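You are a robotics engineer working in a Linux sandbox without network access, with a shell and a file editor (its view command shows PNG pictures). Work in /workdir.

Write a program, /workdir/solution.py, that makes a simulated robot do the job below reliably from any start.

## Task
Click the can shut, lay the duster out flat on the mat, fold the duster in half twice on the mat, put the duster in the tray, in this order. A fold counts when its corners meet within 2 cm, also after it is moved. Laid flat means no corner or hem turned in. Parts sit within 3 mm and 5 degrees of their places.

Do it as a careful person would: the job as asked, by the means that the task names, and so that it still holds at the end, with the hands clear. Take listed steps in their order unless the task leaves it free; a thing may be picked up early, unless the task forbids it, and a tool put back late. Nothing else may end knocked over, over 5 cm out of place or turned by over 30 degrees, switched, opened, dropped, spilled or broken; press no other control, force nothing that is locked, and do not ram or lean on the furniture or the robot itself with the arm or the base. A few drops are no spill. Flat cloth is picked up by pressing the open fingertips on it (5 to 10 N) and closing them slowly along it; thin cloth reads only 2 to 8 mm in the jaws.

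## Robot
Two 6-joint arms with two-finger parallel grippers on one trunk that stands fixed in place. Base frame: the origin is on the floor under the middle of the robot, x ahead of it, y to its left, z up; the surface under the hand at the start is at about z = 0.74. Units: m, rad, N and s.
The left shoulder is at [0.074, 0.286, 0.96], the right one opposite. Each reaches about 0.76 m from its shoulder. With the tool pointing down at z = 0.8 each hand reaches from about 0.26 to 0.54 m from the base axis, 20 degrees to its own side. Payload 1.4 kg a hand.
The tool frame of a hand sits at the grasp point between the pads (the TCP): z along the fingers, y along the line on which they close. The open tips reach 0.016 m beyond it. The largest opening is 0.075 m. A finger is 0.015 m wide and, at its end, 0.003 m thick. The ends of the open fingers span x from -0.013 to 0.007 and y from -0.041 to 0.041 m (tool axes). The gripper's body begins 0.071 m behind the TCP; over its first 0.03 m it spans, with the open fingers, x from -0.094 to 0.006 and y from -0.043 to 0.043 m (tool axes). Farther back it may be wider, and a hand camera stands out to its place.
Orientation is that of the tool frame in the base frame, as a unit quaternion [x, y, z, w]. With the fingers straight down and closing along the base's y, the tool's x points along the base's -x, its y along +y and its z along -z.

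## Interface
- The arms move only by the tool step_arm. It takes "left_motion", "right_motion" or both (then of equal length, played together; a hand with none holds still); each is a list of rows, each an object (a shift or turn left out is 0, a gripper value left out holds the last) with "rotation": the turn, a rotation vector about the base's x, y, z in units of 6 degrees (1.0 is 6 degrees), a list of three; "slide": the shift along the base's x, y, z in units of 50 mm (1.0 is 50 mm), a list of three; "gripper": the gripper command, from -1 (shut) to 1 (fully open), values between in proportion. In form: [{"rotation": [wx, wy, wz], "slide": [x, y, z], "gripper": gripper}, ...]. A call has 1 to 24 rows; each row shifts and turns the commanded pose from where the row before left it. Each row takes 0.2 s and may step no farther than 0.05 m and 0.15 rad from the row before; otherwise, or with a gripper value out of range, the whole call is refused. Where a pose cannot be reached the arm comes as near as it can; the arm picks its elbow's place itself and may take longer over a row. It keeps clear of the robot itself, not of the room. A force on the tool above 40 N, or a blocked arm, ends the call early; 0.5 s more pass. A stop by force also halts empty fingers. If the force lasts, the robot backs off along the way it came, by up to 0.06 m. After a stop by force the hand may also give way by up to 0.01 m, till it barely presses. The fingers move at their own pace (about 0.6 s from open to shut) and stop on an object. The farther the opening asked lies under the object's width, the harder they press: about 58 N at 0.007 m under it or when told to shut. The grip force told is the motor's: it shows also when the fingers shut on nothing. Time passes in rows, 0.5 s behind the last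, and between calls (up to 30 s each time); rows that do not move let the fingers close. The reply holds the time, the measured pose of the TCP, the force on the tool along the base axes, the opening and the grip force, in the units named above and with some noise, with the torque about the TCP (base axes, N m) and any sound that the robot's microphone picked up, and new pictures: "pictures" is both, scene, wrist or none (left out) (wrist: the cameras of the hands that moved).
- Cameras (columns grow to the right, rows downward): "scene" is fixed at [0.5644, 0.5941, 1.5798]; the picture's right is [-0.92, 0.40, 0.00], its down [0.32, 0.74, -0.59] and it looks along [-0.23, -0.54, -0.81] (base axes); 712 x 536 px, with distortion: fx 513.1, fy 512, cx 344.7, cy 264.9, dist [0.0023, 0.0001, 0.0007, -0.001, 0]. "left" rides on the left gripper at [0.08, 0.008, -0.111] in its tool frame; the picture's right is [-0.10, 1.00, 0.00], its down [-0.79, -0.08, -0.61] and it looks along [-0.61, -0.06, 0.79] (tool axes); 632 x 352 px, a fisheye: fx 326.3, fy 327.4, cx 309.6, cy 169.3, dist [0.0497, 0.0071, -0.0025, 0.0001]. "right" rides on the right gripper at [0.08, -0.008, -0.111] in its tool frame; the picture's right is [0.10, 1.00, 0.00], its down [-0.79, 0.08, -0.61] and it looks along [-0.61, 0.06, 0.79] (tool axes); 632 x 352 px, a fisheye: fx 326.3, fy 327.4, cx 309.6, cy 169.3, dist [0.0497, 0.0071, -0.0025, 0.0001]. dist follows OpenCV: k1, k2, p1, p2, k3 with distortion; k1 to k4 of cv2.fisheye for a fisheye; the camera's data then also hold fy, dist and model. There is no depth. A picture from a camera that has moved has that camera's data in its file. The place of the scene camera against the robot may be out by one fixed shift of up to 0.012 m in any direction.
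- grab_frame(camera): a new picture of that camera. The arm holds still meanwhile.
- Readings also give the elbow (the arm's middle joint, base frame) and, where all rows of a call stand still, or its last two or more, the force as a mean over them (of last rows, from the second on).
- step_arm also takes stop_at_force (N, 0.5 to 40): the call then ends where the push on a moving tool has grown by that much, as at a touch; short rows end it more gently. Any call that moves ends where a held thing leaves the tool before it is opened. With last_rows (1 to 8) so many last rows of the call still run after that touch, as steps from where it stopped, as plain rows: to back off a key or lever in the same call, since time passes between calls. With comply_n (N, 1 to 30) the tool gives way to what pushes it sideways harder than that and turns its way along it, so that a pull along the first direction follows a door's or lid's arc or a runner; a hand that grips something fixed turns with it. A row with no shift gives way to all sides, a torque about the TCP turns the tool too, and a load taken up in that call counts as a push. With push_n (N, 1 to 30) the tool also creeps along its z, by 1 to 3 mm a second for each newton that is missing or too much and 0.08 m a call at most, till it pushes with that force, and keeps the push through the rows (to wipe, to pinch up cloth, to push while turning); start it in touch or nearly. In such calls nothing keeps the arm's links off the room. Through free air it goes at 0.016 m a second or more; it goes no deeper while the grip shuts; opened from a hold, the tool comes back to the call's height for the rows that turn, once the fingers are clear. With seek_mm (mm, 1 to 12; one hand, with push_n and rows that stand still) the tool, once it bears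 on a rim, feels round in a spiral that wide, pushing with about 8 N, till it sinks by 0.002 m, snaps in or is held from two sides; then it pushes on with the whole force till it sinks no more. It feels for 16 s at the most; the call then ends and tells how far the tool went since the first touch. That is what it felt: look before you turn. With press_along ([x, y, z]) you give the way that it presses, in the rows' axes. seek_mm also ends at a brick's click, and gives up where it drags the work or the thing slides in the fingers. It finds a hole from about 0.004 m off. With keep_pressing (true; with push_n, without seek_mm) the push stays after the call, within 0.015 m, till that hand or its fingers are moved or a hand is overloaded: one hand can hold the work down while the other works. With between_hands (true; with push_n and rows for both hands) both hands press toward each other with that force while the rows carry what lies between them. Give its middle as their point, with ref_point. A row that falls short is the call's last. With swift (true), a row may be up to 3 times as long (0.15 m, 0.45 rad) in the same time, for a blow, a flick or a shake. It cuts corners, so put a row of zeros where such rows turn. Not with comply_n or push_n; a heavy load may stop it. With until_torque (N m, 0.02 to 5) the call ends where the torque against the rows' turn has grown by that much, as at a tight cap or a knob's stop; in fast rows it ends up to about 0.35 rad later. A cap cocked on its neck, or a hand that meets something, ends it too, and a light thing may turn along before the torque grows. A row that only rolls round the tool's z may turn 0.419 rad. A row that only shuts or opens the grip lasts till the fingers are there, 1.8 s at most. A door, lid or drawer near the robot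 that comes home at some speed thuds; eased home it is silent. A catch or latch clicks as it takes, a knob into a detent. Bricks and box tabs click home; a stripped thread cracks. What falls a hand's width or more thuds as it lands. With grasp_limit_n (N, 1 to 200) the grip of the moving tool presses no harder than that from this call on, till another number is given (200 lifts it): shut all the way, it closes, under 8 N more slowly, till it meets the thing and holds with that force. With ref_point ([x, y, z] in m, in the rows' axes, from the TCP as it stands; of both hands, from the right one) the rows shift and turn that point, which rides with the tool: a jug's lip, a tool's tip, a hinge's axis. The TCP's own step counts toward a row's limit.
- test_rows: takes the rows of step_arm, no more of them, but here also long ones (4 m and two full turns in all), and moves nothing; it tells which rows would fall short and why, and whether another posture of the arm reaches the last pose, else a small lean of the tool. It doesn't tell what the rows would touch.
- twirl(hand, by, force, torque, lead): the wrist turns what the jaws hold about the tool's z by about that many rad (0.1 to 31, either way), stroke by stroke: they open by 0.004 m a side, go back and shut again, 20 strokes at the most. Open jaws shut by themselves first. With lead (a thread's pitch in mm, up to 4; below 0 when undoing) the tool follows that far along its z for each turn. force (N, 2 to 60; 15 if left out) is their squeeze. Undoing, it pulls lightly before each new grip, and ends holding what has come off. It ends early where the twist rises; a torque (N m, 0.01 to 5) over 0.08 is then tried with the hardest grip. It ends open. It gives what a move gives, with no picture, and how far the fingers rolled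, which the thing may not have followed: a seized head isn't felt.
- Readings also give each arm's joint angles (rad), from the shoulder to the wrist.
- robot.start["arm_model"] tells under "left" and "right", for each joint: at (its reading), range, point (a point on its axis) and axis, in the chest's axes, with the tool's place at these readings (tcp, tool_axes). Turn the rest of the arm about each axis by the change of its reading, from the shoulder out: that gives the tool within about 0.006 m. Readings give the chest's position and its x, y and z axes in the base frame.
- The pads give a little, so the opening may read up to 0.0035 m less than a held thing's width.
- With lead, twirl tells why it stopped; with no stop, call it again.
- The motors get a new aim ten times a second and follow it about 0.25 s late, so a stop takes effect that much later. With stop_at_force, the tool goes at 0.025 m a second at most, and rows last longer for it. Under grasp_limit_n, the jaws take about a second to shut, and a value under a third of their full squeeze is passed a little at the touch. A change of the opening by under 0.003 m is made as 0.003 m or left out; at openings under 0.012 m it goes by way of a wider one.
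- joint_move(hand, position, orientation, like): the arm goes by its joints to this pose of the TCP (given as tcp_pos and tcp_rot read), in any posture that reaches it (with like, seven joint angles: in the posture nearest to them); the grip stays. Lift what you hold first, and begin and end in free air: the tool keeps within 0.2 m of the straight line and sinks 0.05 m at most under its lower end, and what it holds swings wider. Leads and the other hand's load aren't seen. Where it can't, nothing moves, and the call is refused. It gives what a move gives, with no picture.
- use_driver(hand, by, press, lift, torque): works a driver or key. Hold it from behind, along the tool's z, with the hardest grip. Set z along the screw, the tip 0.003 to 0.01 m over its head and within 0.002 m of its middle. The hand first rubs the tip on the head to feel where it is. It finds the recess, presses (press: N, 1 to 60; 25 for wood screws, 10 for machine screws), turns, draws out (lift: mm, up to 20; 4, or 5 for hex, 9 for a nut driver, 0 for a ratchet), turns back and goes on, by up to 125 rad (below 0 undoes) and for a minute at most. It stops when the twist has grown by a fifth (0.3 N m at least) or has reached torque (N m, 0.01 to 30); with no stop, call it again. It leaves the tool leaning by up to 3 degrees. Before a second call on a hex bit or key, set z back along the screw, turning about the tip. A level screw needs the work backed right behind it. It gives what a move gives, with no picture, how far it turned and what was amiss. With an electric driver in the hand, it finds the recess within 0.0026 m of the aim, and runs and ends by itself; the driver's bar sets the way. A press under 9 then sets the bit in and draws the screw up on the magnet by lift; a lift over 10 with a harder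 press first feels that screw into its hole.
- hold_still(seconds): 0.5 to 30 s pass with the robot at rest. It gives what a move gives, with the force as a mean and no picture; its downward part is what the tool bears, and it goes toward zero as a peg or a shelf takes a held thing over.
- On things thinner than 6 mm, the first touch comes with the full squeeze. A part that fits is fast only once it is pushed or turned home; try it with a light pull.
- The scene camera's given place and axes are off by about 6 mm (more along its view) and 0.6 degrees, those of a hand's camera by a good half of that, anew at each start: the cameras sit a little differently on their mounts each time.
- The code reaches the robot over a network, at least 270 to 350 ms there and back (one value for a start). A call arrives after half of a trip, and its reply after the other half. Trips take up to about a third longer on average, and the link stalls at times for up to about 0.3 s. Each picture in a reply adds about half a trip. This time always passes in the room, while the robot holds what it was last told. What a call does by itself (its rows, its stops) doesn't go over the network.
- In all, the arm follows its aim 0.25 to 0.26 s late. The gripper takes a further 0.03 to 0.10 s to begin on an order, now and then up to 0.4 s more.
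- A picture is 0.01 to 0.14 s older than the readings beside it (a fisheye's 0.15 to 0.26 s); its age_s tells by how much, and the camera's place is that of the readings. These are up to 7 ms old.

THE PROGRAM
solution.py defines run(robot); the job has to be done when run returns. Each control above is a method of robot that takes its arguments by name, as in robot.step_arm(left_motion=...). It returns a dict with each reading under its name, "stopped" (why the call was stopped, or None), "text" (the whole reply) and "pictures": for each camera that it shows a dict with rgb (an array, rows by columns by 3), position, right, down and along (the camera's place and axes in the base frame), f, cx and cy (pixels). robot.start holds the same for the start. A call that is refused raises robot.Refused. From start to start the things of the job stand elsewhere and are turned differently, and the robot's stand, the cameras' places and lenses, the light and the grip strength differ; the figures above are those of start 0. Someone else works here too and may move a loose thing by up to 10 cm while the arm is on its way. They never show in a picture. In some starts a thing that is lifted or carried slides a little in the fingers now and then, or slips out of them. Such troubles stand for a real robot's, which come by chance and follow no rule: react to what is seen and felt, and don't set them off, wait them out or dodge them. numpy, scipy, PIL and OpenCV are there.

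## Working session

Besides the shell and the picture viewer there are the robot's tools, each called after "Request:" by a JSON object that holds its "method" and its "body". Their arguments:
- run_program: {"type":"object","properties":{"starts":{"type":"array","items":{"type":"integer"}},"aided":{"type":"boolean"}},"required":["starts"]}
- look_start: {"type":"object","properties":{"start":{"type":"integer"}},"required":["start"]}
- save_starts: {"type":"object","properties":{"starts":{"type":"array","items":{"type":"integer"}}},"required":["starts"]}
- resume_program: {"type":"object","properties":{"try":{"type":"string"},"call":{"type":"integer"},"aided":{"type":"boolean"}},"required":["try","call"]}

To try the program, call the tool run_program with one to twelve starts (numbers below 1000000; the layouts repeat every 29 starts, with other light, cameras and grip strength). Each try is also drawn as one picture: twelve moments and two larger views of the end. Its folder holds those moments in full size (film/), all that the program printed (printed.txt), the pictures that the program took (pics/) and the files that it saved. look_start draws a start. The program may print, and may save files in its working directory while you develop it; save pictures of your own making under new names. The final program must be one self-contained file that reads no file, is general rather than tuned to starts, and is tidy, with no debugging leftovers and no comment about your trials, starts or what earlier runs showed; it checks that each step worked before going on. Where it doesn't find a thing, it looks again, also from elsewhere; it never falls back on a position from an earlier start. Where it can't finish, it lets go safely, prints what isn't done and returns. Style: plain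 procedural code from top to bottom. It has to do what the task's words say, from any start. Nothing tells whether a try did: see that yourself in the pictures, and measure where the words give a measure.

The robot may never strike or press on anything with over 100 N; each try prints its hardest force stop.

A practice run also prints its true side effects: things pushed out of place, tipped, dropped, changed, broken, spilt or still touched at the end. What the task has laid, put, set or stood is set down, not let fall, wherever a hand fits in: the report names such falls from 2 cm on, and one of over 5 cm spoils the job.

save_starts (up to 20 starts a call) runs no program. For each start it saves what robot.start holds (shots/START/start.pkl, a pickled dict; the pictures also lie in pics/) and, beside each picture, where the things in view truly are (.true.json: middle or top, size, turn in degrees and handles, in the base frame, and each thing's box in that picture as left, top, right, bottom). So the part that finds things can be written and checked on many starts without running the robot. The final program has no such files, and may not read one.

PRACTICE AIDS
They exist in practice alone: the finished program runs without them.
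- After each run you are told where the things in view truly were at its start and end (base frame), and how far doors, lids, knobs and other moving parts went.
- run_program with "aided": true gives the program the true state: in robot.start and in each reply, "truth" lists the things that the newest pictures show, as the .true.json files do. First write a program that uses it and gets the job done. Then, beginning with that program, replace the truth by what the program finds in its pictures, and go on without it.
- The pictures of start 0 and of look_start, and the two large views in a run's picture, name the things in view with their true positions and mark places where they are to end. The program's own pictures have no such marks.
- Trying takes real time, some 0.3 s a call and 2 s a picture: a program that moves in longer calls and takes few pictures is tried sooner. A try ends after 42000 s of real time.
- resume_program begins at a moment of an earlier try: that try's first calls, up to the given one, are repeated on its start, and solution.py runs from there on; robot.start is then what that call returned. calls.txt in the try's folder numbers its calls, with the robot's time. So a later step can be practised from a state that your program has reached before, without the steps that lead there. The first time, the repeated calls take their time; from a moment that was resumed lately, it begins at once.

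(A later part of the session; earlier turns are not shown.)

View /workdir/tmp/a.png

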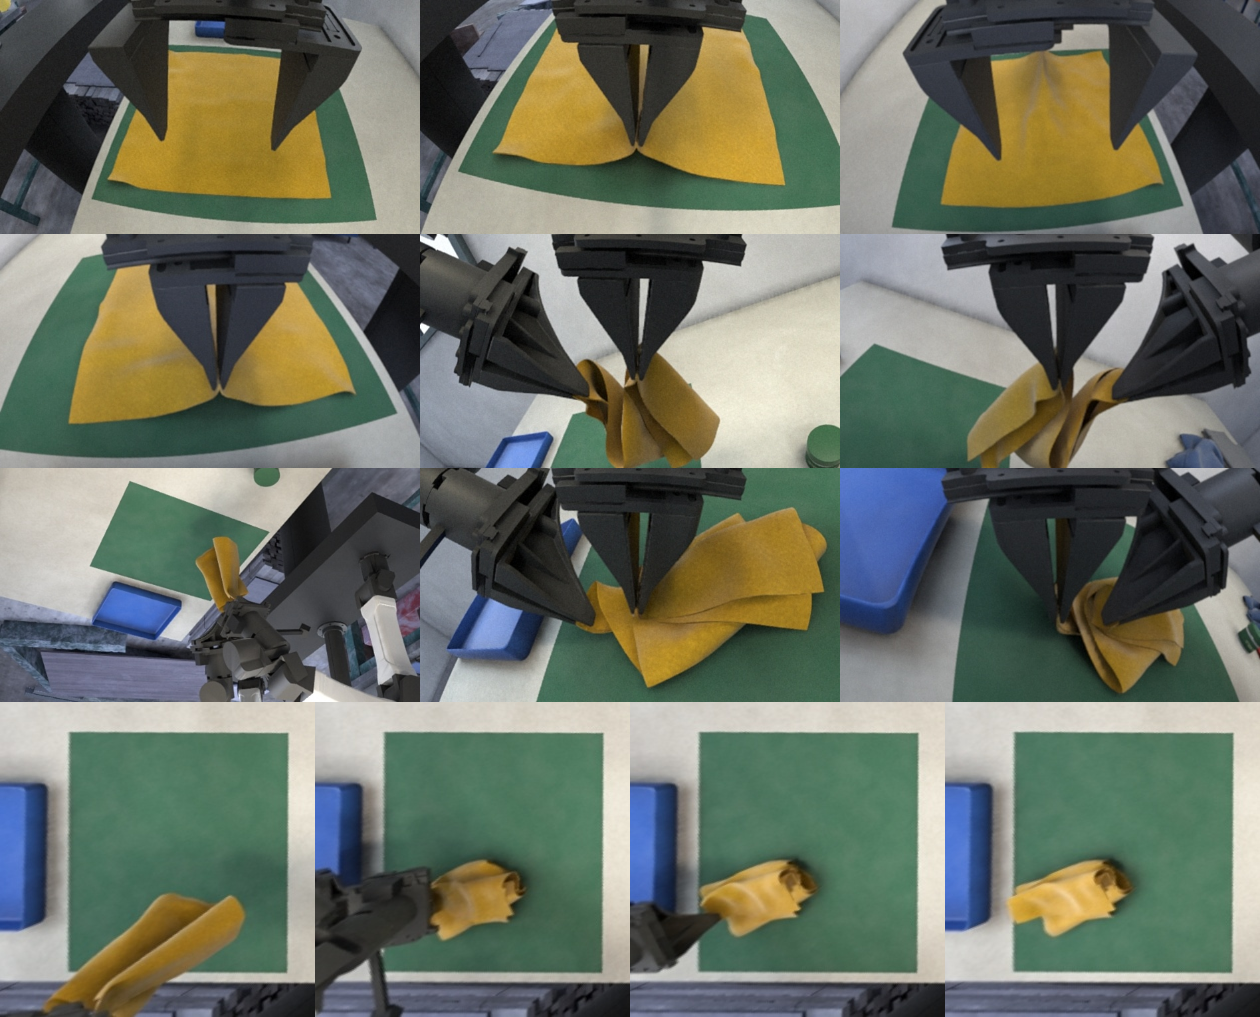

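```bash
cd /workdir/dev; ls; ls v116 v128; wc -l core.py things.py can.py tray.py see.py cloth.py fold.py main.py dbg.py; cat m.sh mk.sh
```

```text
b2.py
base.py
both.py
callat.sh
can.py
cloth.py
cloth_old.py
core.py
crop.py
dbg.py
e1.py
e10.py
e11.py
e12.py
e13.py
e14.py
e15.py
e16.py
e17.py
e18.py
e19.py
e2.py
e20.py
e21.py
e22.py
e23.py
e24.py
e25.py
e26.py
e27.py
e28.py
e29.py
e3.py
e30.py
e31.py
e32.py
e33.py
e34.py
e35.py
e36.py
e37.py
e38.py
e39.py
e4.py
e40.py
e41.py
e42.py
e43.py
e44.py
e45.py
e46.py
e47.py
e48.py
e49.py
e5.py
e50.py
e51.py
e52.py
e53.py
e54.py
e55.py
e56.py
e57.py
e58.py
e59.py
e6.py
e60.py
e61.py
e62.py
e63.py
e7.py
e8.py
e9.py
ed.py
ed1.py
ed2.py
ed3.py
ed4.py
f1.py
f2.py
first.py
fl.py
flats.py
fold.py
fold_mid.py
fold_old.py
fold_two.py
gs.py
hangs.py
held.py
high.py
hyst.py
hyst2.py
laid.py
last.py
m.sh
main.py
misses.py
mk.sh
msk.py
n.sh
off.py
old
ov.py
pick.py
pk.py
pp.py
queue.txt
rel.py
rl.py
see.py
sh.py
sheet.py
some.py
st.py
t1.py
t10.py
t11.py
t12.py
t13.py
t14.py
t2.py
t3.py
t4.py
t5.py
t6.py
t7.py
t8.py
t9.py
things.py
tops.py
tray.py
typ.py
und.py
v.py
v074
v080
v083
v090
v100
v107
v116
v128
vis0.py
w2.py
wf.py
wv.py
ww.py
x.py
v116:
can.py
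cloth.py
core.py
fold.py
main.py
see.py
things.py
tray.py

v128:
can.py
cloth.py
core.py
dbg.py
fold.py
main.py
see.py
things.py
tray.py
  629 core.py
  110 things.py
  143 can.py
   67 tray.py
  146 see.py
  430 cloth.py
  181 fold.py
   65 main.py
   94 dbg.py
 1865 total
#!/bin/bash
cd /workdir/dev; ./mk.sh core.py things.py can.py tray.py see.py cloth.py fold.py main.py dbg.py "$@"
python3 und.py
#!/bin/bash
cd /workdir/dev; cat "$@" > ../solution.py; python3 - <<'P'
import ast,builtins,collections
src=open('/workdir/solution.py').read(); t=ast.parse(src)
c=collections.Counter(n.name for n in t.body if isinstance(n,ast.FunctionDef))
print('dups',[k for k,v in c.items() if v>1])
g={}; exec(src,g)
import symtable
def walk(s):
    for y in s.get_symbols():
        if y.is_global() and y.is_referenced() and y.get_name() not in g and not hasattr(builtins,y.get_name()): print('undefined',y.get_name(),'in',s.get_name())
        if s.get_type()=='function' and y.is_local() and y.get_name() in c: print('shadow',y.get_name(),'in',s.get_name())
    for k in s.get_children(): walk(k)
walk(symtable.symtable(src,'s','exec'))
P
```

```bash
cd /workdir/dev; cat v116/fold.py; cat v116/main.py
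```

```text
# ---------------------------------------------------------------- folding

def hem_ends(view, ends, yaw):
    """A hem's two corners, found near where they are expected, and the place on the hem midway between them."""
    middle = np.mean(ends, axis=0)
    parts = duster_borders(view, middle, 0.19)
    found = [outermost(parts, heading(tip - middle - HEM / 2 * direction(yaw)), tip, 0.035) for tip in ends]
    print(" ends", [c and (round(c["angle"]), round(c["blunt"] * 1000)) for c in found]) #dbg
    ends = np.array([corner["tip"] if corner else tip for corner, tip in zip(found, ends)])
    middle = ends.mean(0)
    hem = outermost(parts, yaw + 180, middle, 0.02)
    return ends, middle + ((hem["point"] - middle) @ direction(yaw) if hem else 0) * direction(yaw)


def take_side(hand, near, far):
    """Pinch a side hem midway between its corners; if they then lie unequally far from the fingers, smooth it and pinch anew."""
    along, ends, back = unit(far - near), (near, far), 0.003
    yaw = heading(along) - 90 * SIDE[hand]
    for attempt, (inside, width) in enumerate(((0.006, 0.046), (0.008, 0.046), (0.006, 0.048), (0.014, 0.056))):
        spot = np.mean(ends, axis=0)
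        view = hover(hand, spot + 0.03 * direction(yaw), posed(hand, above(spot, 0.12), yaw)[1], 0.13)
        ends, spot = hem_ends(view, ends, yaw)
        t = side_truth(view, hand, "side", spot, yaw) #dbg
        spot = spot + inside * direction(yaw) - back * along
        R = posed(hand, above(spot, 0), yaw)[1]
        travel({hand: (above(spot, 0.04), R)}, 0.08, {hand: width})
        if pinch(hand, spot, R, width):
            shift([hand], 0.01 * UP, rest=2, pictures="wrist")
            drawn, _ = hem_ends(hand_view(hand), ends + width / 2 * np.array([along, -along]), yaw)
            surplus = 2 * (pose(hand)[0][:2] - drawn.mean(0)) @ along
            u = side_truth(views(False)[hand], hand, "drawn", pose(hand)[0][:2], yaw); print(" middle %s got %.0f surplus %.0f:%.0f" % (hand[0], (S["pinched"] - t) @ along * 1000, surplus * 1000, 2000 * (pose(hand)[0][:2] - u) @ along)) #dbg
            if abs(surplus + 0.004) < 0.011 + 0.003 * attempt:
                return True
            back = 0.003 + np.clip(surplus / 8, -0.004, 0.004)
            move({hand: (above(aim(hand)[0], 0.008), R)}, 0.012)
            press([hand], 0, 5, **PRESS)
            grip([hand], width * np.array([0.2, 0.4, 0.6, 0.8, 1, 1, 1]), **PRESS)
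    return False


def check_corner(hand, corner, inward, level):
    """Look closely at a folded corner; gives its tip and how far apart its layers end."""
    spot = corner + 0.03 * direction(inward)
    view = hover(hand, spot, posed(hand, above(spot, 0.08), inward)[1], 0.075)
    keep_view(view, hand, sys._getframe(1).f_code.co_name, *layer_gap(view, corner, inward, level), inward, level) #dbg
    return layer_gap(view, corner, inward, level)


def corners_meet(four):
    """Whether the duster's own four corners meet on the mat; one that is rolled back gets two strokes and a second look."""
    inward = heading(four[2]["tip"] - four[0]["tip"])
    corner, gap = check_corner("right", four[0]["tip"], inward, 0.007)
    if gap > S["meet"]:
        park(["right"])
        for back in (0.05, 0.012):
            iron("left", corner + back * direction(inward), inward + 180)
        park(["left"])
        gap = check_corner("right", corner, inward, 0.007)[1]
    return gap < S["meet"]


def fold_once(four):
    """Lift the duster by the middles of its side hems till its halves hang together, and draw them flat onto the mat."""
    if not (take_side("right", four[0]["tip"], four[1]["tip"]) and take_side("left", four[3]["tip"], four[2]["tip"])):
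        return False
    span = min(length((pose("left")[0] - pose("right")[0])[:2]), HEM - 0.016) - 0.003
    start = np.array([max(0.305, S["mat"][0] - 0.145), S["mat"][1]])
    sweep(between_hands(), 0, span, [(0.0, 0.06), (0.0, 0.2)], 90)
    sweep(start, 0, span, [(-0.05, 0.2)], 90)
    sweep(start, 0, span, [(-0.045, 0.165), (0.015, 0.115), (0.095, 0.045), (0.15, 0.012)], 90)
    release(HANDS)
    S["folded"] = True
    pairs("released") #dbg
    four, _ = four_corners(find_duster()[0])
    return bool(four) and max(check_corner(hand, four[k]["tip"], -45 * SIDE[hand], 0.003)[1] for hand, k in (("left", 3), ("right", 0))) < S["meet"]


def find_strip():
    """The middles of the right and left ends of the duster, if it lies folded once on the mat."""
    border, sure = find_duster()
    four, sides = four_corners(border)
    print("strip? %.3f" % area_of(border), sides, four and [(round(c["angle"]), round(c["blunt"] * 1000)) for c in four]); pairs(" truly") #dbg
    if not (0.44 < area_of(border) < 0.54 and sides[::2].min() > 0.265 and np.abs(sides[1::2] - HEM / 2 + 0.006).max() < 0.02 and beyond_mat(border) < 0.01):
        return None
    return (four[0]["tip"] + four[1]["tip"]) / 2, (four[2]["tip"] + four[3]["tip"]) / 2


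def find_end(spot, inward, yaw):
    """Look at an end of the folded duster from above; gives its right and left corners, seen from outside, or None."""
    view = hover("left", spot - 0.035 * direction(yaw), posed("left", above(spot, 0.1), yaw)[1], 0.13, OPEN)
    ends = []
    for side in (-1, 1):
        near = spot + side * HEM / 4 * direction(inward + 90)
        tips = [c["tip"] for c in corners_in(view, spot, 0.14, 0.004) if abs(wrap(c["inward"] - inward + 45 * side)) < 30
                and 55 < c["angle"] < 125 and max(c["hems"]) > 0.02 and length(c["tip"] - near) < 0.03]
        ends.append(min(tips, key=lambda tip: tip @ direction(inward - 45 * side), default=near))
    print(" end", ends) #dbg
    return ends


def scoop(hand, spot, yaw, step, width, push):
    """One finger pins the layers down; the other slides along the mat and pushes their edges up into a ridge against it."""
    way = direction(yaw - 90)
    middle = spot + (width / 2 - 0.006) * way
    upright = posed(hand, above(middle, 0), yaw, most=40)[1]

    def astride(gap):
        return tilted(upright, way, np.degrees(step / max(gap + 0.003, 0.025)) + 1.1)

    travel({hand: (above(middle - 0.006 * way, 0.046), astride(width))}, 0.06, {hand: width})
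    if not (lower(hand, above(middle, 0.011), astride(width)) and press([hand], width, 7, **push)):
        return False
    film(hand, "r%.1f" % np.degrees(pose(hand)[1][2, 1])); trace = ["slid %.0f" % (length(middle - pose(hand)[0][:2]) * 1000)] #dbg
    middle = pose(hand)[0][:2]
    S["pinched"] = middle + (width / 2 - 0.006) * way
    for gap in np.linspace(width, 0, 6)[1:]:
        ahead = middle + (width - max(gap, 0.006)) / 2 * way - pose(hand)[0][:2]
        goal = aim(hand)[0] + np.r_[ahead, 0], astride(gap) @ pose(hand)[1].T @ aim(hand)[1]
        if not play({hand: line(hand, aim(hand), goal, rows=2)}, {hand: [gap + width / 10, gap]}, **push):
            grip([hand], [opening(hand)] * 4, **push)
            trace.append("STOP") #dbg
        trace.append("%.1f/%.0f/%.0f" % (np.degrees(abs(pose(hand)[1][2, 1]) - abs(astride(gap)[2, 1])), (middle + (width - opening(hand)) / 2 * way - pose(hand)[0][:2]) @ way * 1000, S["reply"][hand + "_wrist_force"][2])) #dbg
    shut([hand], 1)
    print(" scoop", *trace, "o %.1f" % (opening(hand) * 1000)); film(hand, "o%.1f" % (opening(hand) * 1000)) #dbg
    return holding([hand])


def let_go(hand, way):
    """Open the fingers, nudge the ridge that they held over toward the hem and rise."""
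    grip([hand], [0.02, 0.03, 0.03, 0.03])
    shift([hand], np.r_[0.02 * way, 0.0], 0.01)
    shift([hand], 0.05 * UP)


def lift_clear(hand, way, yaw, corner, thickness):
    """Lift what was scooped up off a corner's place; if it is too thin for all layers, or one stays lying there, lay it back."""
    start = pose(hand)[0][:2]
    if opening(hand) > thickness:
        carry(hand, start, way, yaw, [(0.025, 0.03), (0.06, 0.055)], pictures="wrist")
        _, log, seen = overhead(hand_view(hand), corner, 0.008, 0.002, 0.002)
        print(" behind %.2f seen %.2f" % (colour(log, "yellow").mean(), seen.mean())); film(hand, "lift"); pairs("lifted") #dbg
        if holding([hand]) and (colour(log, "yellow") & seen).sum() < 0.4 * seen.sum() + 3:
            return True
        carry(hand, start, way, yaw, [(0.025, 0.03)])
    carry(hand, start, way, yaw, [(0.0, 0.014)])
    let_go(hand, -way)
    iron(hand, start - 0.045 * way, heading(-way))
    return False


def fold_again(right, left, attempt):
    """Scoop up the strip's left end, carry it over to just short of the right end and smooth its hem out."""
    hand, face, width = "left", heading(left - right), (0.046, 0.056, 0.046)[attempt]
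    (d, c), (b, a) = find_end(left, face + 180, face - 90), find_end(right, face, face - 90)
    goal = a + 0.0035 * direction(face)
    yaw, way, spot = heading(c - d), unit(goal - d), d + (0.42, 0.3, 0.5)[attempt] * (c - d)
    if not (scoop(hand, spot, yaw, 0.0019, width, dict(PRESS, push_n=12))
            and lift_clear(hand, way, yaw, d + 0.025 * direction(yaw - 45), (0.0034, 0.0034, 0.0)[attempt])):
        return False
    start, yaw = S["pinched"], 2 * heading(way) + 180 - yaw
    far = (d + goal - 2 * start) @ way
    carry(hand, start, way, yaw, [(0.11, 0.07), (far - 0.06, 0.055), (far - 0.015, 0.022)])
    settle({hand: (above(start + far * way, 0.014), aim(hand)[1])}, 0.002, 2)
    film(hand, "coming"); pairs("coming") #dbg
    let_go(hand, way)
    for share in (0.55, 0.18):
        iron(hand, a + share * (b - a) - 0.008 * way, heading(way))
    return True


def square_corners(border, face=0.0):
    """An outline's corners if it is that of the duster folded twice, else None."""
    print("square? %.3f" % area_of(border), np.array(cv2.minAreaRect(border.astype(np.float32))[1]) if len(border) else [0]); pairs(" truly") #dbg
    if 0.21 < area_of(border) < 0.3 and all(0.13 < side < 0.18 for side in cv2.minAreaRect(border.astype(np.float32))[1]):
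        return four_corners(border, face)[0]
    return None


def stow(four, attempt):
    """Take the folded duster by its closed corner, where all layers pull alike, and draw it over the rim into the tray."""
    hand, width = "left", (0.047, 0.052, 0.047)[attempt]
    S["tray"] = search_tray() or S["tray"]
    face, spot = heading(four[2]["tip"] - four[0]["tip"]), four[2]["point"]
    view = hover(hand, spot + 0.02 * direction(face - 90), posed(hand, above(spot, 0), face - 90, most=40)[1], 0.08)
    corner = outermost(duster_borders(view, spot, 0.1, 0.005), face, spot, 0.04)
    if corner is None or not scoop(hand, corner["point"], face - 90, 0.0024, width, dict(PRESS, push_n=9.5)):
        return False
    pairs("scooped") #dbg
    if opening(hand) < (0.0028, 0.0024, 0.0015)[attempt]:
        release([hand], 0.04)
        return False
    carry(hand, pose(hand)[0][:2], direction(face), face - 90, [(0.0, 0.03), (0.01, 0.045)])
    middle, face = S["tray"][0], wrap(S["tray"][1], 90) + 50
    carry(hand, middle, direction(face), face - 90, [(-0.15, 0.07), (-0.06, 0.09), (0.01, 0.09)])
    pairs("rim") #dbg
    if not holding([hand]):
        return False
    carry(hand, middle, direction(face), face - 90, [(0.04, 0.03), (0.058, 0.01)])
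    release([hand], 0.04)
    return True


def lies_in_tray():
    """Whether the duster lies in the tray as a small square whose corners meet."""
    set_down()
    middle, turn = S["tray"]
    four = square_corners(duster_border(overlook("left", middle, 0.2), middle, 0.19, 0.01)[0], turn)
    return (four is not None and length((four[0]["tip"] + four[2]["tip"]) / 2 - middle) < 0.035
            and check_corner("left", four[0]["tip"], heading(four[2]["tip"] - four[0]["tip"]), 0.012)[1] < S["meet"])


# ---------------------------------------------------------------- the job

STEPS = ("click the can shut", "lay the duster out flat", "fold the duster in half twice", "put the duster in the tray")


def fold_and_stow():
    """One go at the duster, from however it lies. The number of steps that are done is kept up to date."""
    S["done"], four = 1, lay_flat()
    mark("flat %s" % bool(four)) #dbg
    if four is None:
        return
    S["done"] = 2
    if not fold_once(four):
        return
    for attempt in range(3):
        ends = find_strip()
        mark("once") #dbg
        if ends is None or fold_again(*ends, attempt):
            break
    for attempt in range(3):
        four = square_corners(find_duster()[0])
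        if four is None or not corners_meet(four):
            S["done"] = 2
            return
        S["done"], four = 3, square_corners(find_duster()[0]) or four
        mark("twice") #dbg
        if stow(four, attempt):
            mark("stowed") #dbg
            S["done"] = 4 if lies_in_tray() else 2
            return


def do_job():
    if not (survey() and close_can()):
        return
    mark("can") #dbg
    S["done"] = 1
    for attempt in range(8):
        S["meet"] = min(0.0155 + 0.001 * attempt, 0.0185)
        if S["reply"]["time"] > LIMIT: return #dbg
        slide_can()
        park()
        clear_mat()
        mark("tray") #dbg
        if "tray" in S:
            fold_and_stow()
        set_down()
        if S["done"] == len(STEPS):
            break
    if "tray_home" in S and S["done"] == len(STEPS):
        move_tray(lambda tray: S["tray_home"], np.zeros((0, 3)), 0.015)
        pairs("home") #dbg


def run(robot):
    begin(robot)
    setup() #dbg
    try:
        do_job()
    except robot.Refused as refusal:
        print("The robot refused a move:", refusal)
        for hand in HANDS:
            restart(hand)
        if S["done"] == 0 and "lid_from" in S:
            put_lid_down("right")
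        set_down()
    missing = STEPS[S["done"]:]
    print("Not done: " + ", ".join(missing) + "." if missing else "The job is done.")
```

```bash
cd /workdir/dev; cat cloth.py; diff v116/cloth.py cloth.py; for f in core things can tray see main; do diff -q v116/$f.py $f.py; done
```

```text
# ---------------------------------------------------------------- holding the duster

PRESS = {"push_n": 7, "press_along": [0, 0, -1]}
AWKWARD = 3.5
HANG = 0.345


def obstacles(hand):
    """Posts on the can, the tray and the other hand."""
    other = OTHER[hand]
    return np.vstack([ring(S["can"], 0.03, 0.045), tray_posts(*S["tray"]), hand_points(*pose(other), opening(other))])


def facing(hand, xy, yaw, lean=0, width=0.04):
    """The cheapest way to stand on a point with the fingers facing about along yaw: its cost and the hand's turn."""
    p, posts, best = above(xy, 0.0), obstacles(hand), (np.inf, None)
    for off in (0, 15, -15, 30, -30, 45, -45):
        if abs(off) / 30 < best[0]:
            R = posed(hand, p, yaw + off, lean)[1]
            cost = (abs(off) / 30 + 4 * (1 + R[2, 2]) + 30 * max(0, 0.2 - margin(hand, p, R))
                    + 300 * max(0, 0.015 - clearance(hand_points(p, R, width), posts)))
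            best = min(best, (cost, R), key=lambda choice: choice[0])
    return best


def tilted(R, way, degrees):
    """The hand's turn with its side toward this way raised."""
    return rot(np.radians(degrees) * np.r_[way[1], -way[0], 0]) @ R


def pinch(hand, xy, R, width=0.04, level=0.008):
    """Press the open fingertips down, close them slowly and lift a little."""
    if not lower(hand, above(xy, level), R, widths={hand: width}):
        return False
    press([hand], width, 5, **PRESS)
    z, roll = height(hand), np.degrees(pose(hand)[1][2, 1]); off = (pose(hand)[0][:2] - xy) @ R[:2, :2] * 1000 #dbg
    shut([hand], 6, **PRESS)
    S["pinched"] = pose(hand)[0][:2]
    move({hand: (above(aim(hand)[0], 0.02), R)}, 0.012, rest=1)
    print(" pinch %s %s w %.0f roll %.1f/%.1f lean %.0f off %.0f %.0f z %.1f up %.0f o %.1f" % (hand, sys._getframe(1).f_code.co_name, width * 1000, np.degrees(R[2, 1]), roll, np.degrees(np.arcsin(-R[2, 0])), *off, z * 1000, height(hand) * 1000, opening(hand) * 1000)) #dbg
    return holding([hand]) and opening(hand) > 0.0012


def take_corner(hand, corner, bite):
    """Pinch a corner this far in from its tip, after a close look at it; a miss is followed by another kind of bite."""
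    for deeper, width, tilt in ((0, 0.058, 0), (0.003, 0.045, 0), (0.004, 0.06, 2), (0.006, 0.06, -2)):
        cost, R = facing(hand, corner["point"], corner["inward"], width=width)
        if cost > AWKWARD:
            continue
        parts = duster_borders(hover(hand, corner["point"], R, 0.07, width), corner["point"], 0.1)
        corner = outermost(parts, corner["inward"] + 180, corner["point"], 0.04)
        if corner is None:
            return False
        if pinch(hand, corner["point"] + (bite + deeper) * direction(corner["inward"]), tilted(R, R[:, 1], tilt), width):
            return True
    return False


def take_tip(hand, tip, inward):
    """Creep up on a tip that stands out of the heap till the fingers catch its very end."""
    outward = -direction(inward)
    for distance in (0.14, 0.06):
        cost, R = facing(hand, tip + 0.01 * outward, inward, 20)
        if cost > AWKWARD:
            return False
        border, sure = duster_border(hover(hand, tip, R, distance), tip, 0.12, 0.012)
        near = border[sure & (np.linalg.norm(border - tip, axis=1) < 0.3 * distance)]
        if not len(near):
            return False
        tip = near[np.argmax(near @ outward)]
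    ahead = unit(-R[:2, 0])
    if not lower(hand, above(tip - 0.014 * ahead, 0.004), R):
        return False
    for k in range(9):
        if shut([hand]) and opening(hand) > 0.0014:
            print(" crept", k, opening(hand)) #dbg
            return True
        grip([hand], [0.04])
        settle({hand: (above(tip + (0.005 * k - 0.009) * ahead, 0.004), R)}, 0, 1)
    return False


def take_patch(hand, xy, level):
    """Pinch up whatever lies on top at a point."""
    cost, R = facing(hand, xy, heading(xy - shoulder(hand)[:2]))
    travel({hand: (above(xy, 0.08), R)}, 0.1, {hand: 0.04})
    return cost < AWKWARD and pinch(hand, xy, R, level=level)


def side_by_side(middle, span, level, toe=35, face=0, lean=0):
    """Poses for both hands, level and turned toward each other by toe, which may be given for each."""
    return {hand: reaching(hand, above(middle + side * span / 2 * direction(face + 90), level), tool(face - side * turn, lean))
            for (hand, side), turn in zip(SIDE.items(), np.broadcast_to(toe, 2))}


def follow(stops, step=0.025):
    """Take the hands together through these poses; true if they then still hold something."""
    paths, last = {hand: [] for hand in stops[0]}, {hand: aim(hand) for hand in stops[0]}
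    for goals in stops:
        rows = max(len(line(hand, last[hand], goals[hand], step)) for hand in goals)
        for hand in goals:
            paths[hand] += line(hand, last[hand], goals[hand], rows=rows)
        last = goals
    play({hand: path + [None] * 2 for hand, path in paths.items()})
    return holding(paths)


def sweep(start, span, stops, toe=35, lean=0):
    """Carry both hands side by side through stops: each a way ahead of the start and a height."""
    return follow([side_by_side(start + [ahead, 0], span, level, toe, lean=lean) for ahead, level in stops])


def carry(hand, start, way, yaw, stops):
    """Take one hand through stops: each a way from the start and a height."""
    return follow([{hand: reaching(hand, *posed(hand, above(start + ahead * way, level), yaw))} for ahead, level in stops], 0.018)


def release(hands, width=0.016):
    grip(hands, [width] * 3)
    move({hand: reaching(hand, aim(hand)[0] - 0.06 * aim(hand)[1][:, 2], aim(hand)[1]) for hand in hands}, 0.015)


def stand(goals, width):
    """Bring the hands just over these poses, ready to press down."""
    travel({hand: (p + 0.035 * UP, R) for hand, (p, R) in goals.items()}, 0.08, {hand: width for hand in goals})
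    return settle({hand: (p + 0.025 * UP, R) for hand, (p, R) in goals.items()}, 0.004, loose=0.012)


def iron(hand, hem, outward):
    """Smooth the duster toward a place on its hem: one finger pins it down and the other strokes outward as the hand opens."""
    way, gaps = direction(outward), np.linspace(0, 0.072, 9)[1:]
    pin = above(hem - 0.066 * way, 0.003)
    yaw = heading(pin - shoulder(hand))
    if stand({hand: (pin, tilted(posed(hand, pin, yaw + wrap(outward + 90 - yaw, 180), most=40)[1], way, 3.5))}, 0) and press([hand], 0, 9, **PRESS):
        p, R = aim(hand)
        play({hand: [(p + np.r_[gap / 2 * way, 0.025 * gap], R) for gap in gaps] + [None]}, {hand: gaps}, **PRESS)
    move({hand: (above(pose(hand)[0], 0.06), aim(hand)[1])}, 0.02)


def spread(corners):
    """Undo the pinch at corners: stand astride the ridge that it left and open the fingers."""
    spots = {hand: c["point"] + 0.03 * direction(c["inward"]) for hand, c in corners.items()}
    turns = {hand: facing(hand, spots[hand], wrap(c["inward"], 180), width=0.05) for hand, c in corners.items()}
    goals = {hand: (above(spots[hand], 0.003), R) for hand, (cost, R) in turns.items() if cost < AWKWARD}
    if goals:
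        if stand(goals, 0.02):
            press(goals, 0.02, 9, **PRESS)
            grip(goals, [0.03, 0.04] + [0.05] * 4, **PRESS)
        shift(goals, 0.08 * UP, 0.02)


def set_down():
    """Lower what the hands still hold of the duster, let go of it and draw the hands back."""
    hands = [hand for hand in HANDS if holding([hand])]
    if hands:
        move({hand: reaching(hand, above(aim(hand)[0], 0.015), aim(hand)[1]) for hand in hands}, 0.025, rest=1)
        release(hands)
    park()


# ---------------------------------------------------------------- laying the duster flat

def near_edge():
    return max(S["mat"][0] - S["mat"][3] + 0.02, 0.245)


def between_hands():
    return (aim("left")[0] + aim("right")[0])[:2] / 2


def find_duster(level=0.003):
    """With the hands out of the way, the duster's outline from the scene picture, or else from a hand's camera."""
    set_down()
    centre, view = S["mat"][:2], look()
    can, score = find_disc(view, LID, S["can"], 0.15, 0.045)
    S["can"] = can if score > 0.35 else S["can"]
    border, sure = duster_border(view, centre + [0.02, 0], 0.48, level)
    for hand, spot in (("right", (0.05, -0.22)), ("left", (0, 0)), ("right", (0, -0.4)), ("left", (0, 0.3))):
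        if area_of(border) > 0.06 and sure.mean() > 0.5:
            break
        seen = duster_border(overlook(hand, centre + spot), centre + spot, 0.3, level)
        border, sure = max((border, sure), seen, key=lambda found: area_of(found[0]))
        park([hand])
    return border, sure


def take_two(four):
    """Take the two near corners of a duster that lies mostly open."""
    face = heading(four[3]["tip"] - four[0]["tip"]) - 90
    return abs(wrap(face)) < 40 and all(take_corner(hand, dict(corner, inward=face - 45 * SIDE[hand]), 0.004)
                                        for hand, corner in (("right", four[0]), ("left", four[3])))


def take_one(border, sure, attempt):
    """Take the top layer of a folded duster, else a corner that lies clear, a tip of the heap or its middle; gives the hand."""
    middle = border.mean(0)
    in_tray = length(middle - S["tray"][0]) < 0.08
    if S.pop("folded", False) or in_tray:
        hand, tip = "left" if in_tray else "right", border[np.argmax(border @ direction(-135))]
        return hand if any(take_patch(hand, tip + inside * direction(45), 0.02) for inside in (0.045, 0.07, 0.1)) else None
    corners = [(facing(hand, c["tip"], c["inward"])[0] + SIDE[hand] - 10 * min(c["hems"]), hand, c)
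               for c in corners_of(border, sure) if c["clean"] and area_of(border) > 0.55 for hand in HANDS]
    for _, hand, corner in sorted(corners, key=lambda choice: choice[0])[:2]:
        if take_corner(hand, corner, 0.008):
            return hand
        park()
    hand = min(HANDS, key=lambda hand: length(middle - shoulder(hand)[:2]) + (0.12, 0.12, -0.02)[attempt % 3] * SIDE[hand])
    seen = duster_border(overlook(hand, middle, 0.2), middle, 0.19, 0.015)[0] if area_of(border) < 0.33 else border
    if area_of(seen) < 0.06:
        return None
    middle = (seen.min(0) + seen.max(0)) / 2
    for turn in np.roll([-135, 180, -90, 135], -attempt)[:3]:
        tip = seen[np.argmax(seen @ direction(turn * -SIDE[hand]))]
        if take_tip(hand, tip, heading(middle - tip)):
            return hand
    return hand if take_patch(hand, middle, 0.03) else None


def trail(hand, start, way, yaw, stops):
    """Let the duster hang from one hand, then draw it onto the mat so that its lowest point, a corner, trails behind."""
    if height(hand) < 0.2:
        move({hand: reaching(hand, above(aim(hand)[0], 0.13), aim(hand)[1])}, 0.03)
        move({hand: posed(hand, above(aim(hand)[0], 0.2), heading(aim(hand)[0] - shoulder(hand)), 10, 60)}, 0.03)
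    move({hand: posed(hand, above((start + aim(hand)[0][:2]) / 2, 0.42), yaw, 30, 70)}, 0.03)
    move({hand: posed(hand, above(start, 0.43), yaw, 30, 70)}, 0.03, rest=4)
    report(" hang") #dbg
    for along, level in stops:
        move({hand: posed(hand, above(start + along * direction(way), level), yaw, 20, 70)}, 0.025)
    return holding([hand])


def regrip(hand):
    """Lay the duster down away from the robot and take the corner that trails with the right hand."""
    start = np.array([0.3, min(S["mat"][1] - 0.05, 0.11)])
    trail(hand, start, 0, heading(start + [0.15, 0] - shoulder(hand)[:2]), [(0.0, 0.39), (0.08, 0.31), (0.25, 0.13), (0.3, 0.04)])
    tail = outermost([find_duster()], 180)
    print(" regrip", tail and (tail["tip"], round(tail["angle"]), tail["hems"])) #dbg
    return tail is not None and (take_tip("right", tail["point"], tail["inward"]) or take_corner("right", tail, 0.004))


def take_hem(least):
    """Trail the duster from the right hand and, if it is long enough, take a hem near the trailing corner with the left."""
    start = np.array([S["mat"][0] / 2 + 0.19, min(S["mat"][1] + 0.13, 0.265)])
    if not trail("right", start, -100, 70, [(0.0, 0.39), (0.1, 0.32), (0.31, 0.13)]):
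        return False
    spot, held = start - [0, 0.01], pose("right")[0][:2]
    parts = duster_borders(hover("left", spot, posed("left", above(spot, 0.1), -80)[1], 0.17), spot, 0.19)
    tail = outermost(parts, 80)
    print(" tail", tail and (tail["tip"], round(tail["angle"]), tail["hems"], round(length(tail["point"] - held), 3))) #dbg
    if tail is None or length(tail["point"] - held) < least:
        return False
    side = 0 if tail["hems"][1] < 0.05 < tail["hems"][0] else 1
    border = np.vstack([border for border, _ in parts])
    spot = border[np.argmin(np.linalg.norm(border - tail["point"] - 0.06 * tail["ways"][side], axis=1))]
    inward = direction(heading(spot - tail["point"]) + (90, -90)[side])
    cost, R = facing("left", spot, heading(held - spot))
    if cost > AWKWARD:
        return False
    travel({"left": (above(spot + 0.012 * inward, 0.04), R)}, 0.06, {"left": 0.04})
    return any(pinch("left", spot + bite * inward, tilted(R, R[:, 1] * (R[:2, 1] @ inward), tilt))
               for bite, tilt in ((0.008, 3), (0.024, 0), (0.012, 5)))


def take_neighbour():
    """Hang the duster between a corner and the far hem, lay the corner that hangs lowest on the mat and take it instead of the hem."""
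    start = np.array([near_edge(), S["mat"][1]])
    sweep(start, 0.26, [(0.06, 0.2)], 60)
    sweep(start, 0.3, [(0.0, 0.27)], 60)
    if not sweep(start, 0.3, [(0.0, 0.24), (0.1, 0.17), (0.27, 0.05)], 50):
        return False
    move({"left": reaching("left", aim("left")[0] - 0.03 * UP, aim("left")[1])}, 0.015, rest=1)
    grip(["left"], [0.02, 0.04, 0.04])
    spot, held = start + [0.07, 0], pose("right")[0][:2]
    corner = outermost(duster_borders(hover("left", spot, posed("left", above(spot, 0.1), -30)[1], 0.16), spot, 0.19), 170)
    print(" next", corner and (corner["tip"], round(corner["angle"]), corner["hems"], round(length(corner["tip"] - held), 3))); report(" wedge") #dbg
    return corner is not None and length(corner["point"] - held) > 0.17 and take_corner("left", corner, 0.008)


def open_out(hand):
    """From any hold on the duster, work on till the hands hold two neighbouring corners."""
    for least in (0.27, 0.27, 0.26, 0.2):
        if hand == "right" and take_hem(least):
            return take_neighbour()
        park([OTHER[hand]])
        if not (holding([hand]) and regrip(hand)):
            return False
        hand = "right"
    return False


def leave_corners(right, left):
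    """Let go of the duster and, if it lies open, undo the pinch at these two of its four corners."""
    border, _ = find_duster()
    if area_of(border) > 0.8:
        four, _ = four_corners(border)
        spread({"right": four[right], "left": four[left]})


def lay_out(span):
    """Let the duster hang from two corners far out, then draw it flat onto the mat toward the robot."""
    start = np.array([max(S["mat"][0] - S["mat"][3] + 0.032, 0.262), S["mat"][1] + 0.005])
    far = next((ahead for ahead in np.arange(0.38, 0.28, -0.01)
                if min(margin(hand, *goal) for hand, goal in side_by_side(start + [ahead, 0], span, 0.3).items()) > 0.15), 0.28)
    sweep(between_hands(), span - 0.025, [(0.03, 0.15)])
    if sweep(start, span - 0.01, [(far - 0.27, 0.32)]):
        sweep(start, span, [(far, 0.3), (far - 0.01, 0.25), (far - 0.15, 0.17), (0.13, 0.095)])
        sweep(start, span + 0.018, [(0.06, 0.04), (0.0, 0.012)])
    leave_corners(0, 3)


def turn_over(span):
    """Let the duster hang from two corners and draw it flat away from the robot, so that its other face is up."""
    start = np.array([0.27, S["mat"][1]])
    if sweep(between_hands(), span, [(0.06, 0.15), (0.08, HANG)]):
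        sweep(start, span, [(0.0, HANG)])
        sweep(start, span, [(0.0, 0.26), (0.08, 0.18)])
        sweep(start, span + 0.018, [(0.23, 0.08), (0.3, 0.035), (0.34, 0.012)], 60)
    leave_corners(1, 2)


def best_side(four, sides, stuck):
    """The side to hang the duster from, counted from the near one: it has true corners, and the duster is short across it."""
    faults = [abs(sides[k] - HEM + 0.007) + 0.5 * (sides[k - 1] + sides[k - 3])
              + sum(0.0003 * min(abs(c["angle"] - 90), 40) for c in (four[k - 1], four[k])) for k in range(4)]
    print(" faults", (np.array(faults) - 0.29) * 1000) #dbg
    return int(np.argmin(np.add(faults, [0.2 if stuck else -0.02, 0.008, 1, 0])))


def steer(four, by, diagonal):
    """Press on the corners of a diagonal and steer the duster to the mat's middle, turning it by this angle and pulling it taut."""
    right, left = four[diagonal]["point"], four[diagonal + 2]["point"]
    middle, goal = (right + left) / 2, np.array([max(S["mat"][0] - 0.03, 0.394), S["mat"][1]])
    radius, paths = length(left - right) / 2 - 0.045, {hand: [] for hand in HANDS}
    for t in np.linspace(0, 1, 5 + 4 * int(abs(by) / 25)):
        for hand, side in SIDE.items():
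            spot = middle + t * (goal - middle) + side * radius * direction(heading(left - right) + t * by)
            paths[hand].append(reaching(hand, above(spot, 0.0), tool((t - 0.5) * by - 15 * side)))
    going = stand({hand: paths[hand][0] for hand in HANDS}, 0) and press(HANDS, 0, 10, **PRESS)
    for k in range(1, len(paths["left"]), 4):
        going = going and play({hand: [(np.r_[p[:2], aim(hand)[0][2]], R) for p, R in paths[hand][k:k + 4]] for hand in HANDS}, **PRESS)
    ends = {hand: goal + side * (radius + 0.012) * direction(heading(left - right) + by) for hand, side in SIDE.items()}
    for _ in range(2):
        lag = {hand: np.clip(ends[hand] - pose(hand)[0][:2], -0.02, 0.02) for hand in HANDS}
        going = going and move({hand: (aim(hand)[0] + np.r_[lag[hand], 0], aim(hand)[1]) for hand in HANDS}, 0.006, rest=1, **PRESS)
    move({hand: (np.r_[pose(hand)[0][:2], aim(hand)[0][2]], aim(hand)[1]) for hand in HANDS}, 0.02)
    shift(HANDS, 0.08 * UP, 0.02)


def turned_in(border):
    """The corners that an open duster lacks, by number: where its outline ends there, and which way the tip should point."""
    (middle, _, turn), ears = cv2.minAreaRect(border.astype(np.float32)), {}
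    for k, corner in enumerate(four_corners(border)[0]):
        outward = wrap(turn, 90) - 135 + 90 * k
        reach = ((border - middle) @ direction(outward)).max()
        if corner["blunt"] > 0.008 or corner["angle"] > 110 or reach < 0.184:
            ears[k] = middle + reach * direction(outward), outward
    return ears


def diagonals(four):
    return [four[k + 2]["point"] - four[k]["point"] for k in (0, 1)]


def lies_flat(border, least):
    """Whether an outline is that of the whole duster, with no corner or hem turned in."""
    four, sides = four_corners(border)
    if four: print("flat? %.3f" % area_of(border), sides, np.array([*map(length, diagonals(four))]), [(round(c["angle"]), round(c["blunt"] * 1000)) for c in four], "%.3f" % beyond_mat(border)); report(" truly t=%.0f" % S["reply"]["time"]) #dbg
    return (area_of(border) > least and sides.min() > 0.26 and min(map(length, diagonals(four))) > 0.385
            and (area_of(border) > least + 0.025 or not turned_in(border)))


def well_placed(border, over):
    """Whether an outline lies square on the mat, give or take this much, where both hands can take its near corners."""
    right, _, _, left = (corner["point"] for corner in four_corners(border)[0])
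    return beyond_mat(border) < over and min(right[0], left[0]) > 0.232 and abs(heading(left - right) - 90) < 25


def smooth(turned):
    """If the duster lies open, pull it taut along its diagonals and stroke out corners that are turned in. Gives its outline."""
    (border, sure), diagonal, strokes = find_duster(), None, [0] * 4
    for turn in range(4):
        if area_of(border) < (0.8, 0.82, 0.87, 0.9)[turn] or (lies_flat(border, 0.945 - 0.005 * turn) and well_placed(border, 0.004)):
            break
        four, _ = four_corners(border)
        stroking = turn % 2 != turned or area_of(border) > 0.94
        ears = {k: ear for k, ear in turned_in(border).items() if stroking and strokes[k] < 2}
        print(" side", "".join("e%d" % k for k in ears) or "s") #dbg
        for k, (end, outward) in ears.items():
            iron(HANDS[k < 2], end + (0.012, 0.026)[strokes[k]] * direction(outward), outward)
            park([HANDS[k < 2]])
            strokes[k] += 1
        if not ears:
            diagonal = int(np.argmin([*map(length, diagonals(four))])) if diagonal is None else 1 - diagonal
            steer(four, 90 - heading(sum(diagonals(four))), diagonal)
        border, sure = find_duster()
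    return border, sure


def lay_flat():
    """Work the duster open till it lies flat on the mat within both hands' reach; gives its corners, or None."""
    passes, before, near_misses, tucked_under = 0, 0.0, 0, False
    for attempt in range(12):
        if S["reply"]["time"] > LIMIT: return None #dbg
        (border, sure), tucked_under = smooth(tucked_under), False
        if not len(border):
            continue
        (four, sides), area = four_corners(border), area_of(border)
        if lies_flat(border, max(0.895, 0.925 - 0.01 * near_misses)) and well_placed(border, 0.012):
            return four
        near_misses += area > 0.895
        if area > min(0.56 + 0.07 * passes, 0.8) and sides.max() > 0.25:
            side = best_side(four, sides, area < before + 0.3 * (0.95 - before))
            by = wrap(90 - heading(four[side - 1]["tip"] - four[side]["tip"]))
            tucked_under = area > 0.82 and bool({1, 2} & {(k - side) % 4 for k in turned_in(border)})
            print(" side", "NRFL"[side] + "O" * tucked_under, round(by)) #dbg
            if abs(by) > 30 or min(four[0]["point"][0], four[3]["point"][0]) < 0.232:
                steer(four, np.clip(by, -100, 100), int(by < -20))
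                four, sides = four_corners(find_duster()[0])
                report(" turned") #dbg
            passes, before = passes + 1, 0.0 if side else area
            if 0.18 < sides[0] < 0.33 and take_two(four):
                (turn_over if tucked_under else lay_out)(np.clip(sides[0], 0.245, 0.265))
        else:
            passes, before = 0, 0.0
            hand = take_one(border, sure, attempt)
            if hand and open_out(hand):
                lay_out(0.258)
    return None
7d6
< SPAN = 0.25
93,96c92,95
< def side_by_side(middle, face, span, level, toe=35):
<     """Poses for both hands, level and turned toward each other."""
<     return {hand: reaching(hand, above(middle + side * span / 2 * direction(face + 90), level), tool(face - side * toe))
<             for hand, side in SIDE.items()}
---
> def side_by_side(middle, span, level, toe=35, face=0, lean=0):
>     """Poses for both hands, level and turned toward each other by toe, which may be given for each."""
>     return {hand: reaching(hand, above(middle + side * span / 2 * direction(face + 90), level), tool(face - side * turn, lean))
>             for (hand, side), turn in zip(SIDE.items(), np.broadcast_to(toe, 2))}
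99,105c98,103
< def sweep(start, face, span, stops, toe=35, **options):
<     """Carry both hands side by side through stops: each a way ahead of the start and a height. True if both still hold."""
<     paths, last = {hand: [] for hand in HANDS}, {hand: aim(hand) for hand in HANDS}
<     for ahead, level in stops:
<         goals = side_by_side(start + ahead * direction(face), face, span, level, toe)
<         rows = max(len(line(hand, last[hand], goals[hand], 0.025)) for hand in HANDS)
<         for hand in HANDS:
---
> def follow(stops, step=0.025):
>     """Take the hands together through these poses; true if they then still hold something."""
>     paths, last = {hand: [] for hand in stops[0]}, {hand: aim(hand) for hand in stops[0]}
>     for goals in stops:
>         rows = max(len(line(hand, last[hand], goals[hand], step)) for hand in goals)
>         for hand in goals:
108,109c106,107
<     play({hand: path + [None] * 2 for hand, path in paths.items()}, **options)
<     return holding(HANDS)
---
>     play({hand: path + [None] * 2 for hand, path in paths.items()})
>     return holding(paths)
112c110,115
< def carry(hand, start, way, yaw, stops, **options):
---
> def sweep(start, span, stops, toe=35, lean=0):
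>     """Carry both hands side by side through stops: each a way ahead of the start and a height."""
>     return follow([side_by_side(start + [ahead, 0], span, level, toe, lean=lean) for ahead, level in stops])
> 
> 
> def carry(hand, start, way, yaw, stops):
114,118c117
<     path, last = [], aim(hand)
<     for ahead, level in stops:
<         goal = reaching(hand, *posed(hand, above(start + ahead * way, level), yaw))
<         path, last = path + line(hand, last, goal, 0.018), goal
<     return play({hand: path + [None] * 2}, **options)
---
>     return follow([{hand: reaching(hand, *posed(hand, above(start + ahead * way, level), yaw))} for ahead, level in stops], 0.018)
270,272c269,271
<     sweep(start, 0, 0.26, [(0.06, 0.2)], 60)
<     sweep(start, 0, 0.3, [(0.0, 0.27)], 60)
<     if not sweep(start, 0, 0.3, [(0.0, 0.24), (0.1, 0.17), (0.27, 0.05)], 50):
---
>     sweep(start, 0.26, [(0.06, 0.2)], 60)
>     sweep(start, 0.3, [(0.0, 0.27)], 60)
>     if not sweep(start, 0.3, [(0.0, 0.24), (0.1, 0.17), (0.27, 0.05)], 50):
306,310c305,309
<                 if min(margin(hand, *goal) for hand, goal in side_by_side(start + [ahead, 0], 0, span, 0.3).items()) > 0.15), 0.28)
<     sweep(between_hands(), 0, span - 0.025, [(0.03, 0.15)])
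<     if sweep(start, 0, span - 0.01, [(far - 0.27, 0.32)]):
<         sweep(start, 0, span, [(far, 0.3), (far - 0.01, 0.25), (far - 0.15, 0.17), (0.13, 0.095)])
<         sweep(start, 0, span + 0.018, [(0.06, 0.04), (0.0, 0.012)])
---
>                 if min(margin(hand, *goal) for hand, goal in side_by_side(start + [ahead, 0], span, 0.3).items()) > 0.15), 0.28)
>     sweep(between_hands(), span - 0.025, [(0.03, 0.15)])
>     if sweep(start, span - 0.01, [(far - 0.27, 0.32)]):
>         sweep(start, span, [(far, 0.3), (far - 0.01, 0.25), (far - 0.15, 0.17), (0.13, 0.095)])
>         sweep(start, span + 0.018, [(0.06, 0.04), (0.0, 0.012)])
317,320c316,319
<     if sweep(between_hands(), 0, span, [(0.06, 0.15), (0.08, HANG)]):
<         sweep(start, 0, span, [(0.0, HANG)])
<         sweep(start, 0, span, [(0.0, 0.26), (0.08, 0.18)])
<         sweep(start, 0, span + 0.018, [(0.23, 0.08), (0.3, 0.035), (0.34, 0.012)], 60)
---
>     if sweep(between_hands(), span, [(0.06, 0.15), (0.08, HANG)]):
>         sweep(start, span, [(0.0, HANG)])
>         sweep(start, span, [(0.0, 0.26), (0.08, 0.18)])
>         sweep(start, span + 0.018, [(0.23, 0.08), (0.3, 0.035), (0.34, 0.012)], 60)
417c416
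<             tucked_under = area > 0.895 and bool({1, 2} & {(k - side) % 4 for k in turned_in(border)})
---
>             tucked_under = area > 0.82 and bool({1, 2} & {(k - side) % 4 for k in turned_in(border)})
Files v116/main.py and main.py differ
```

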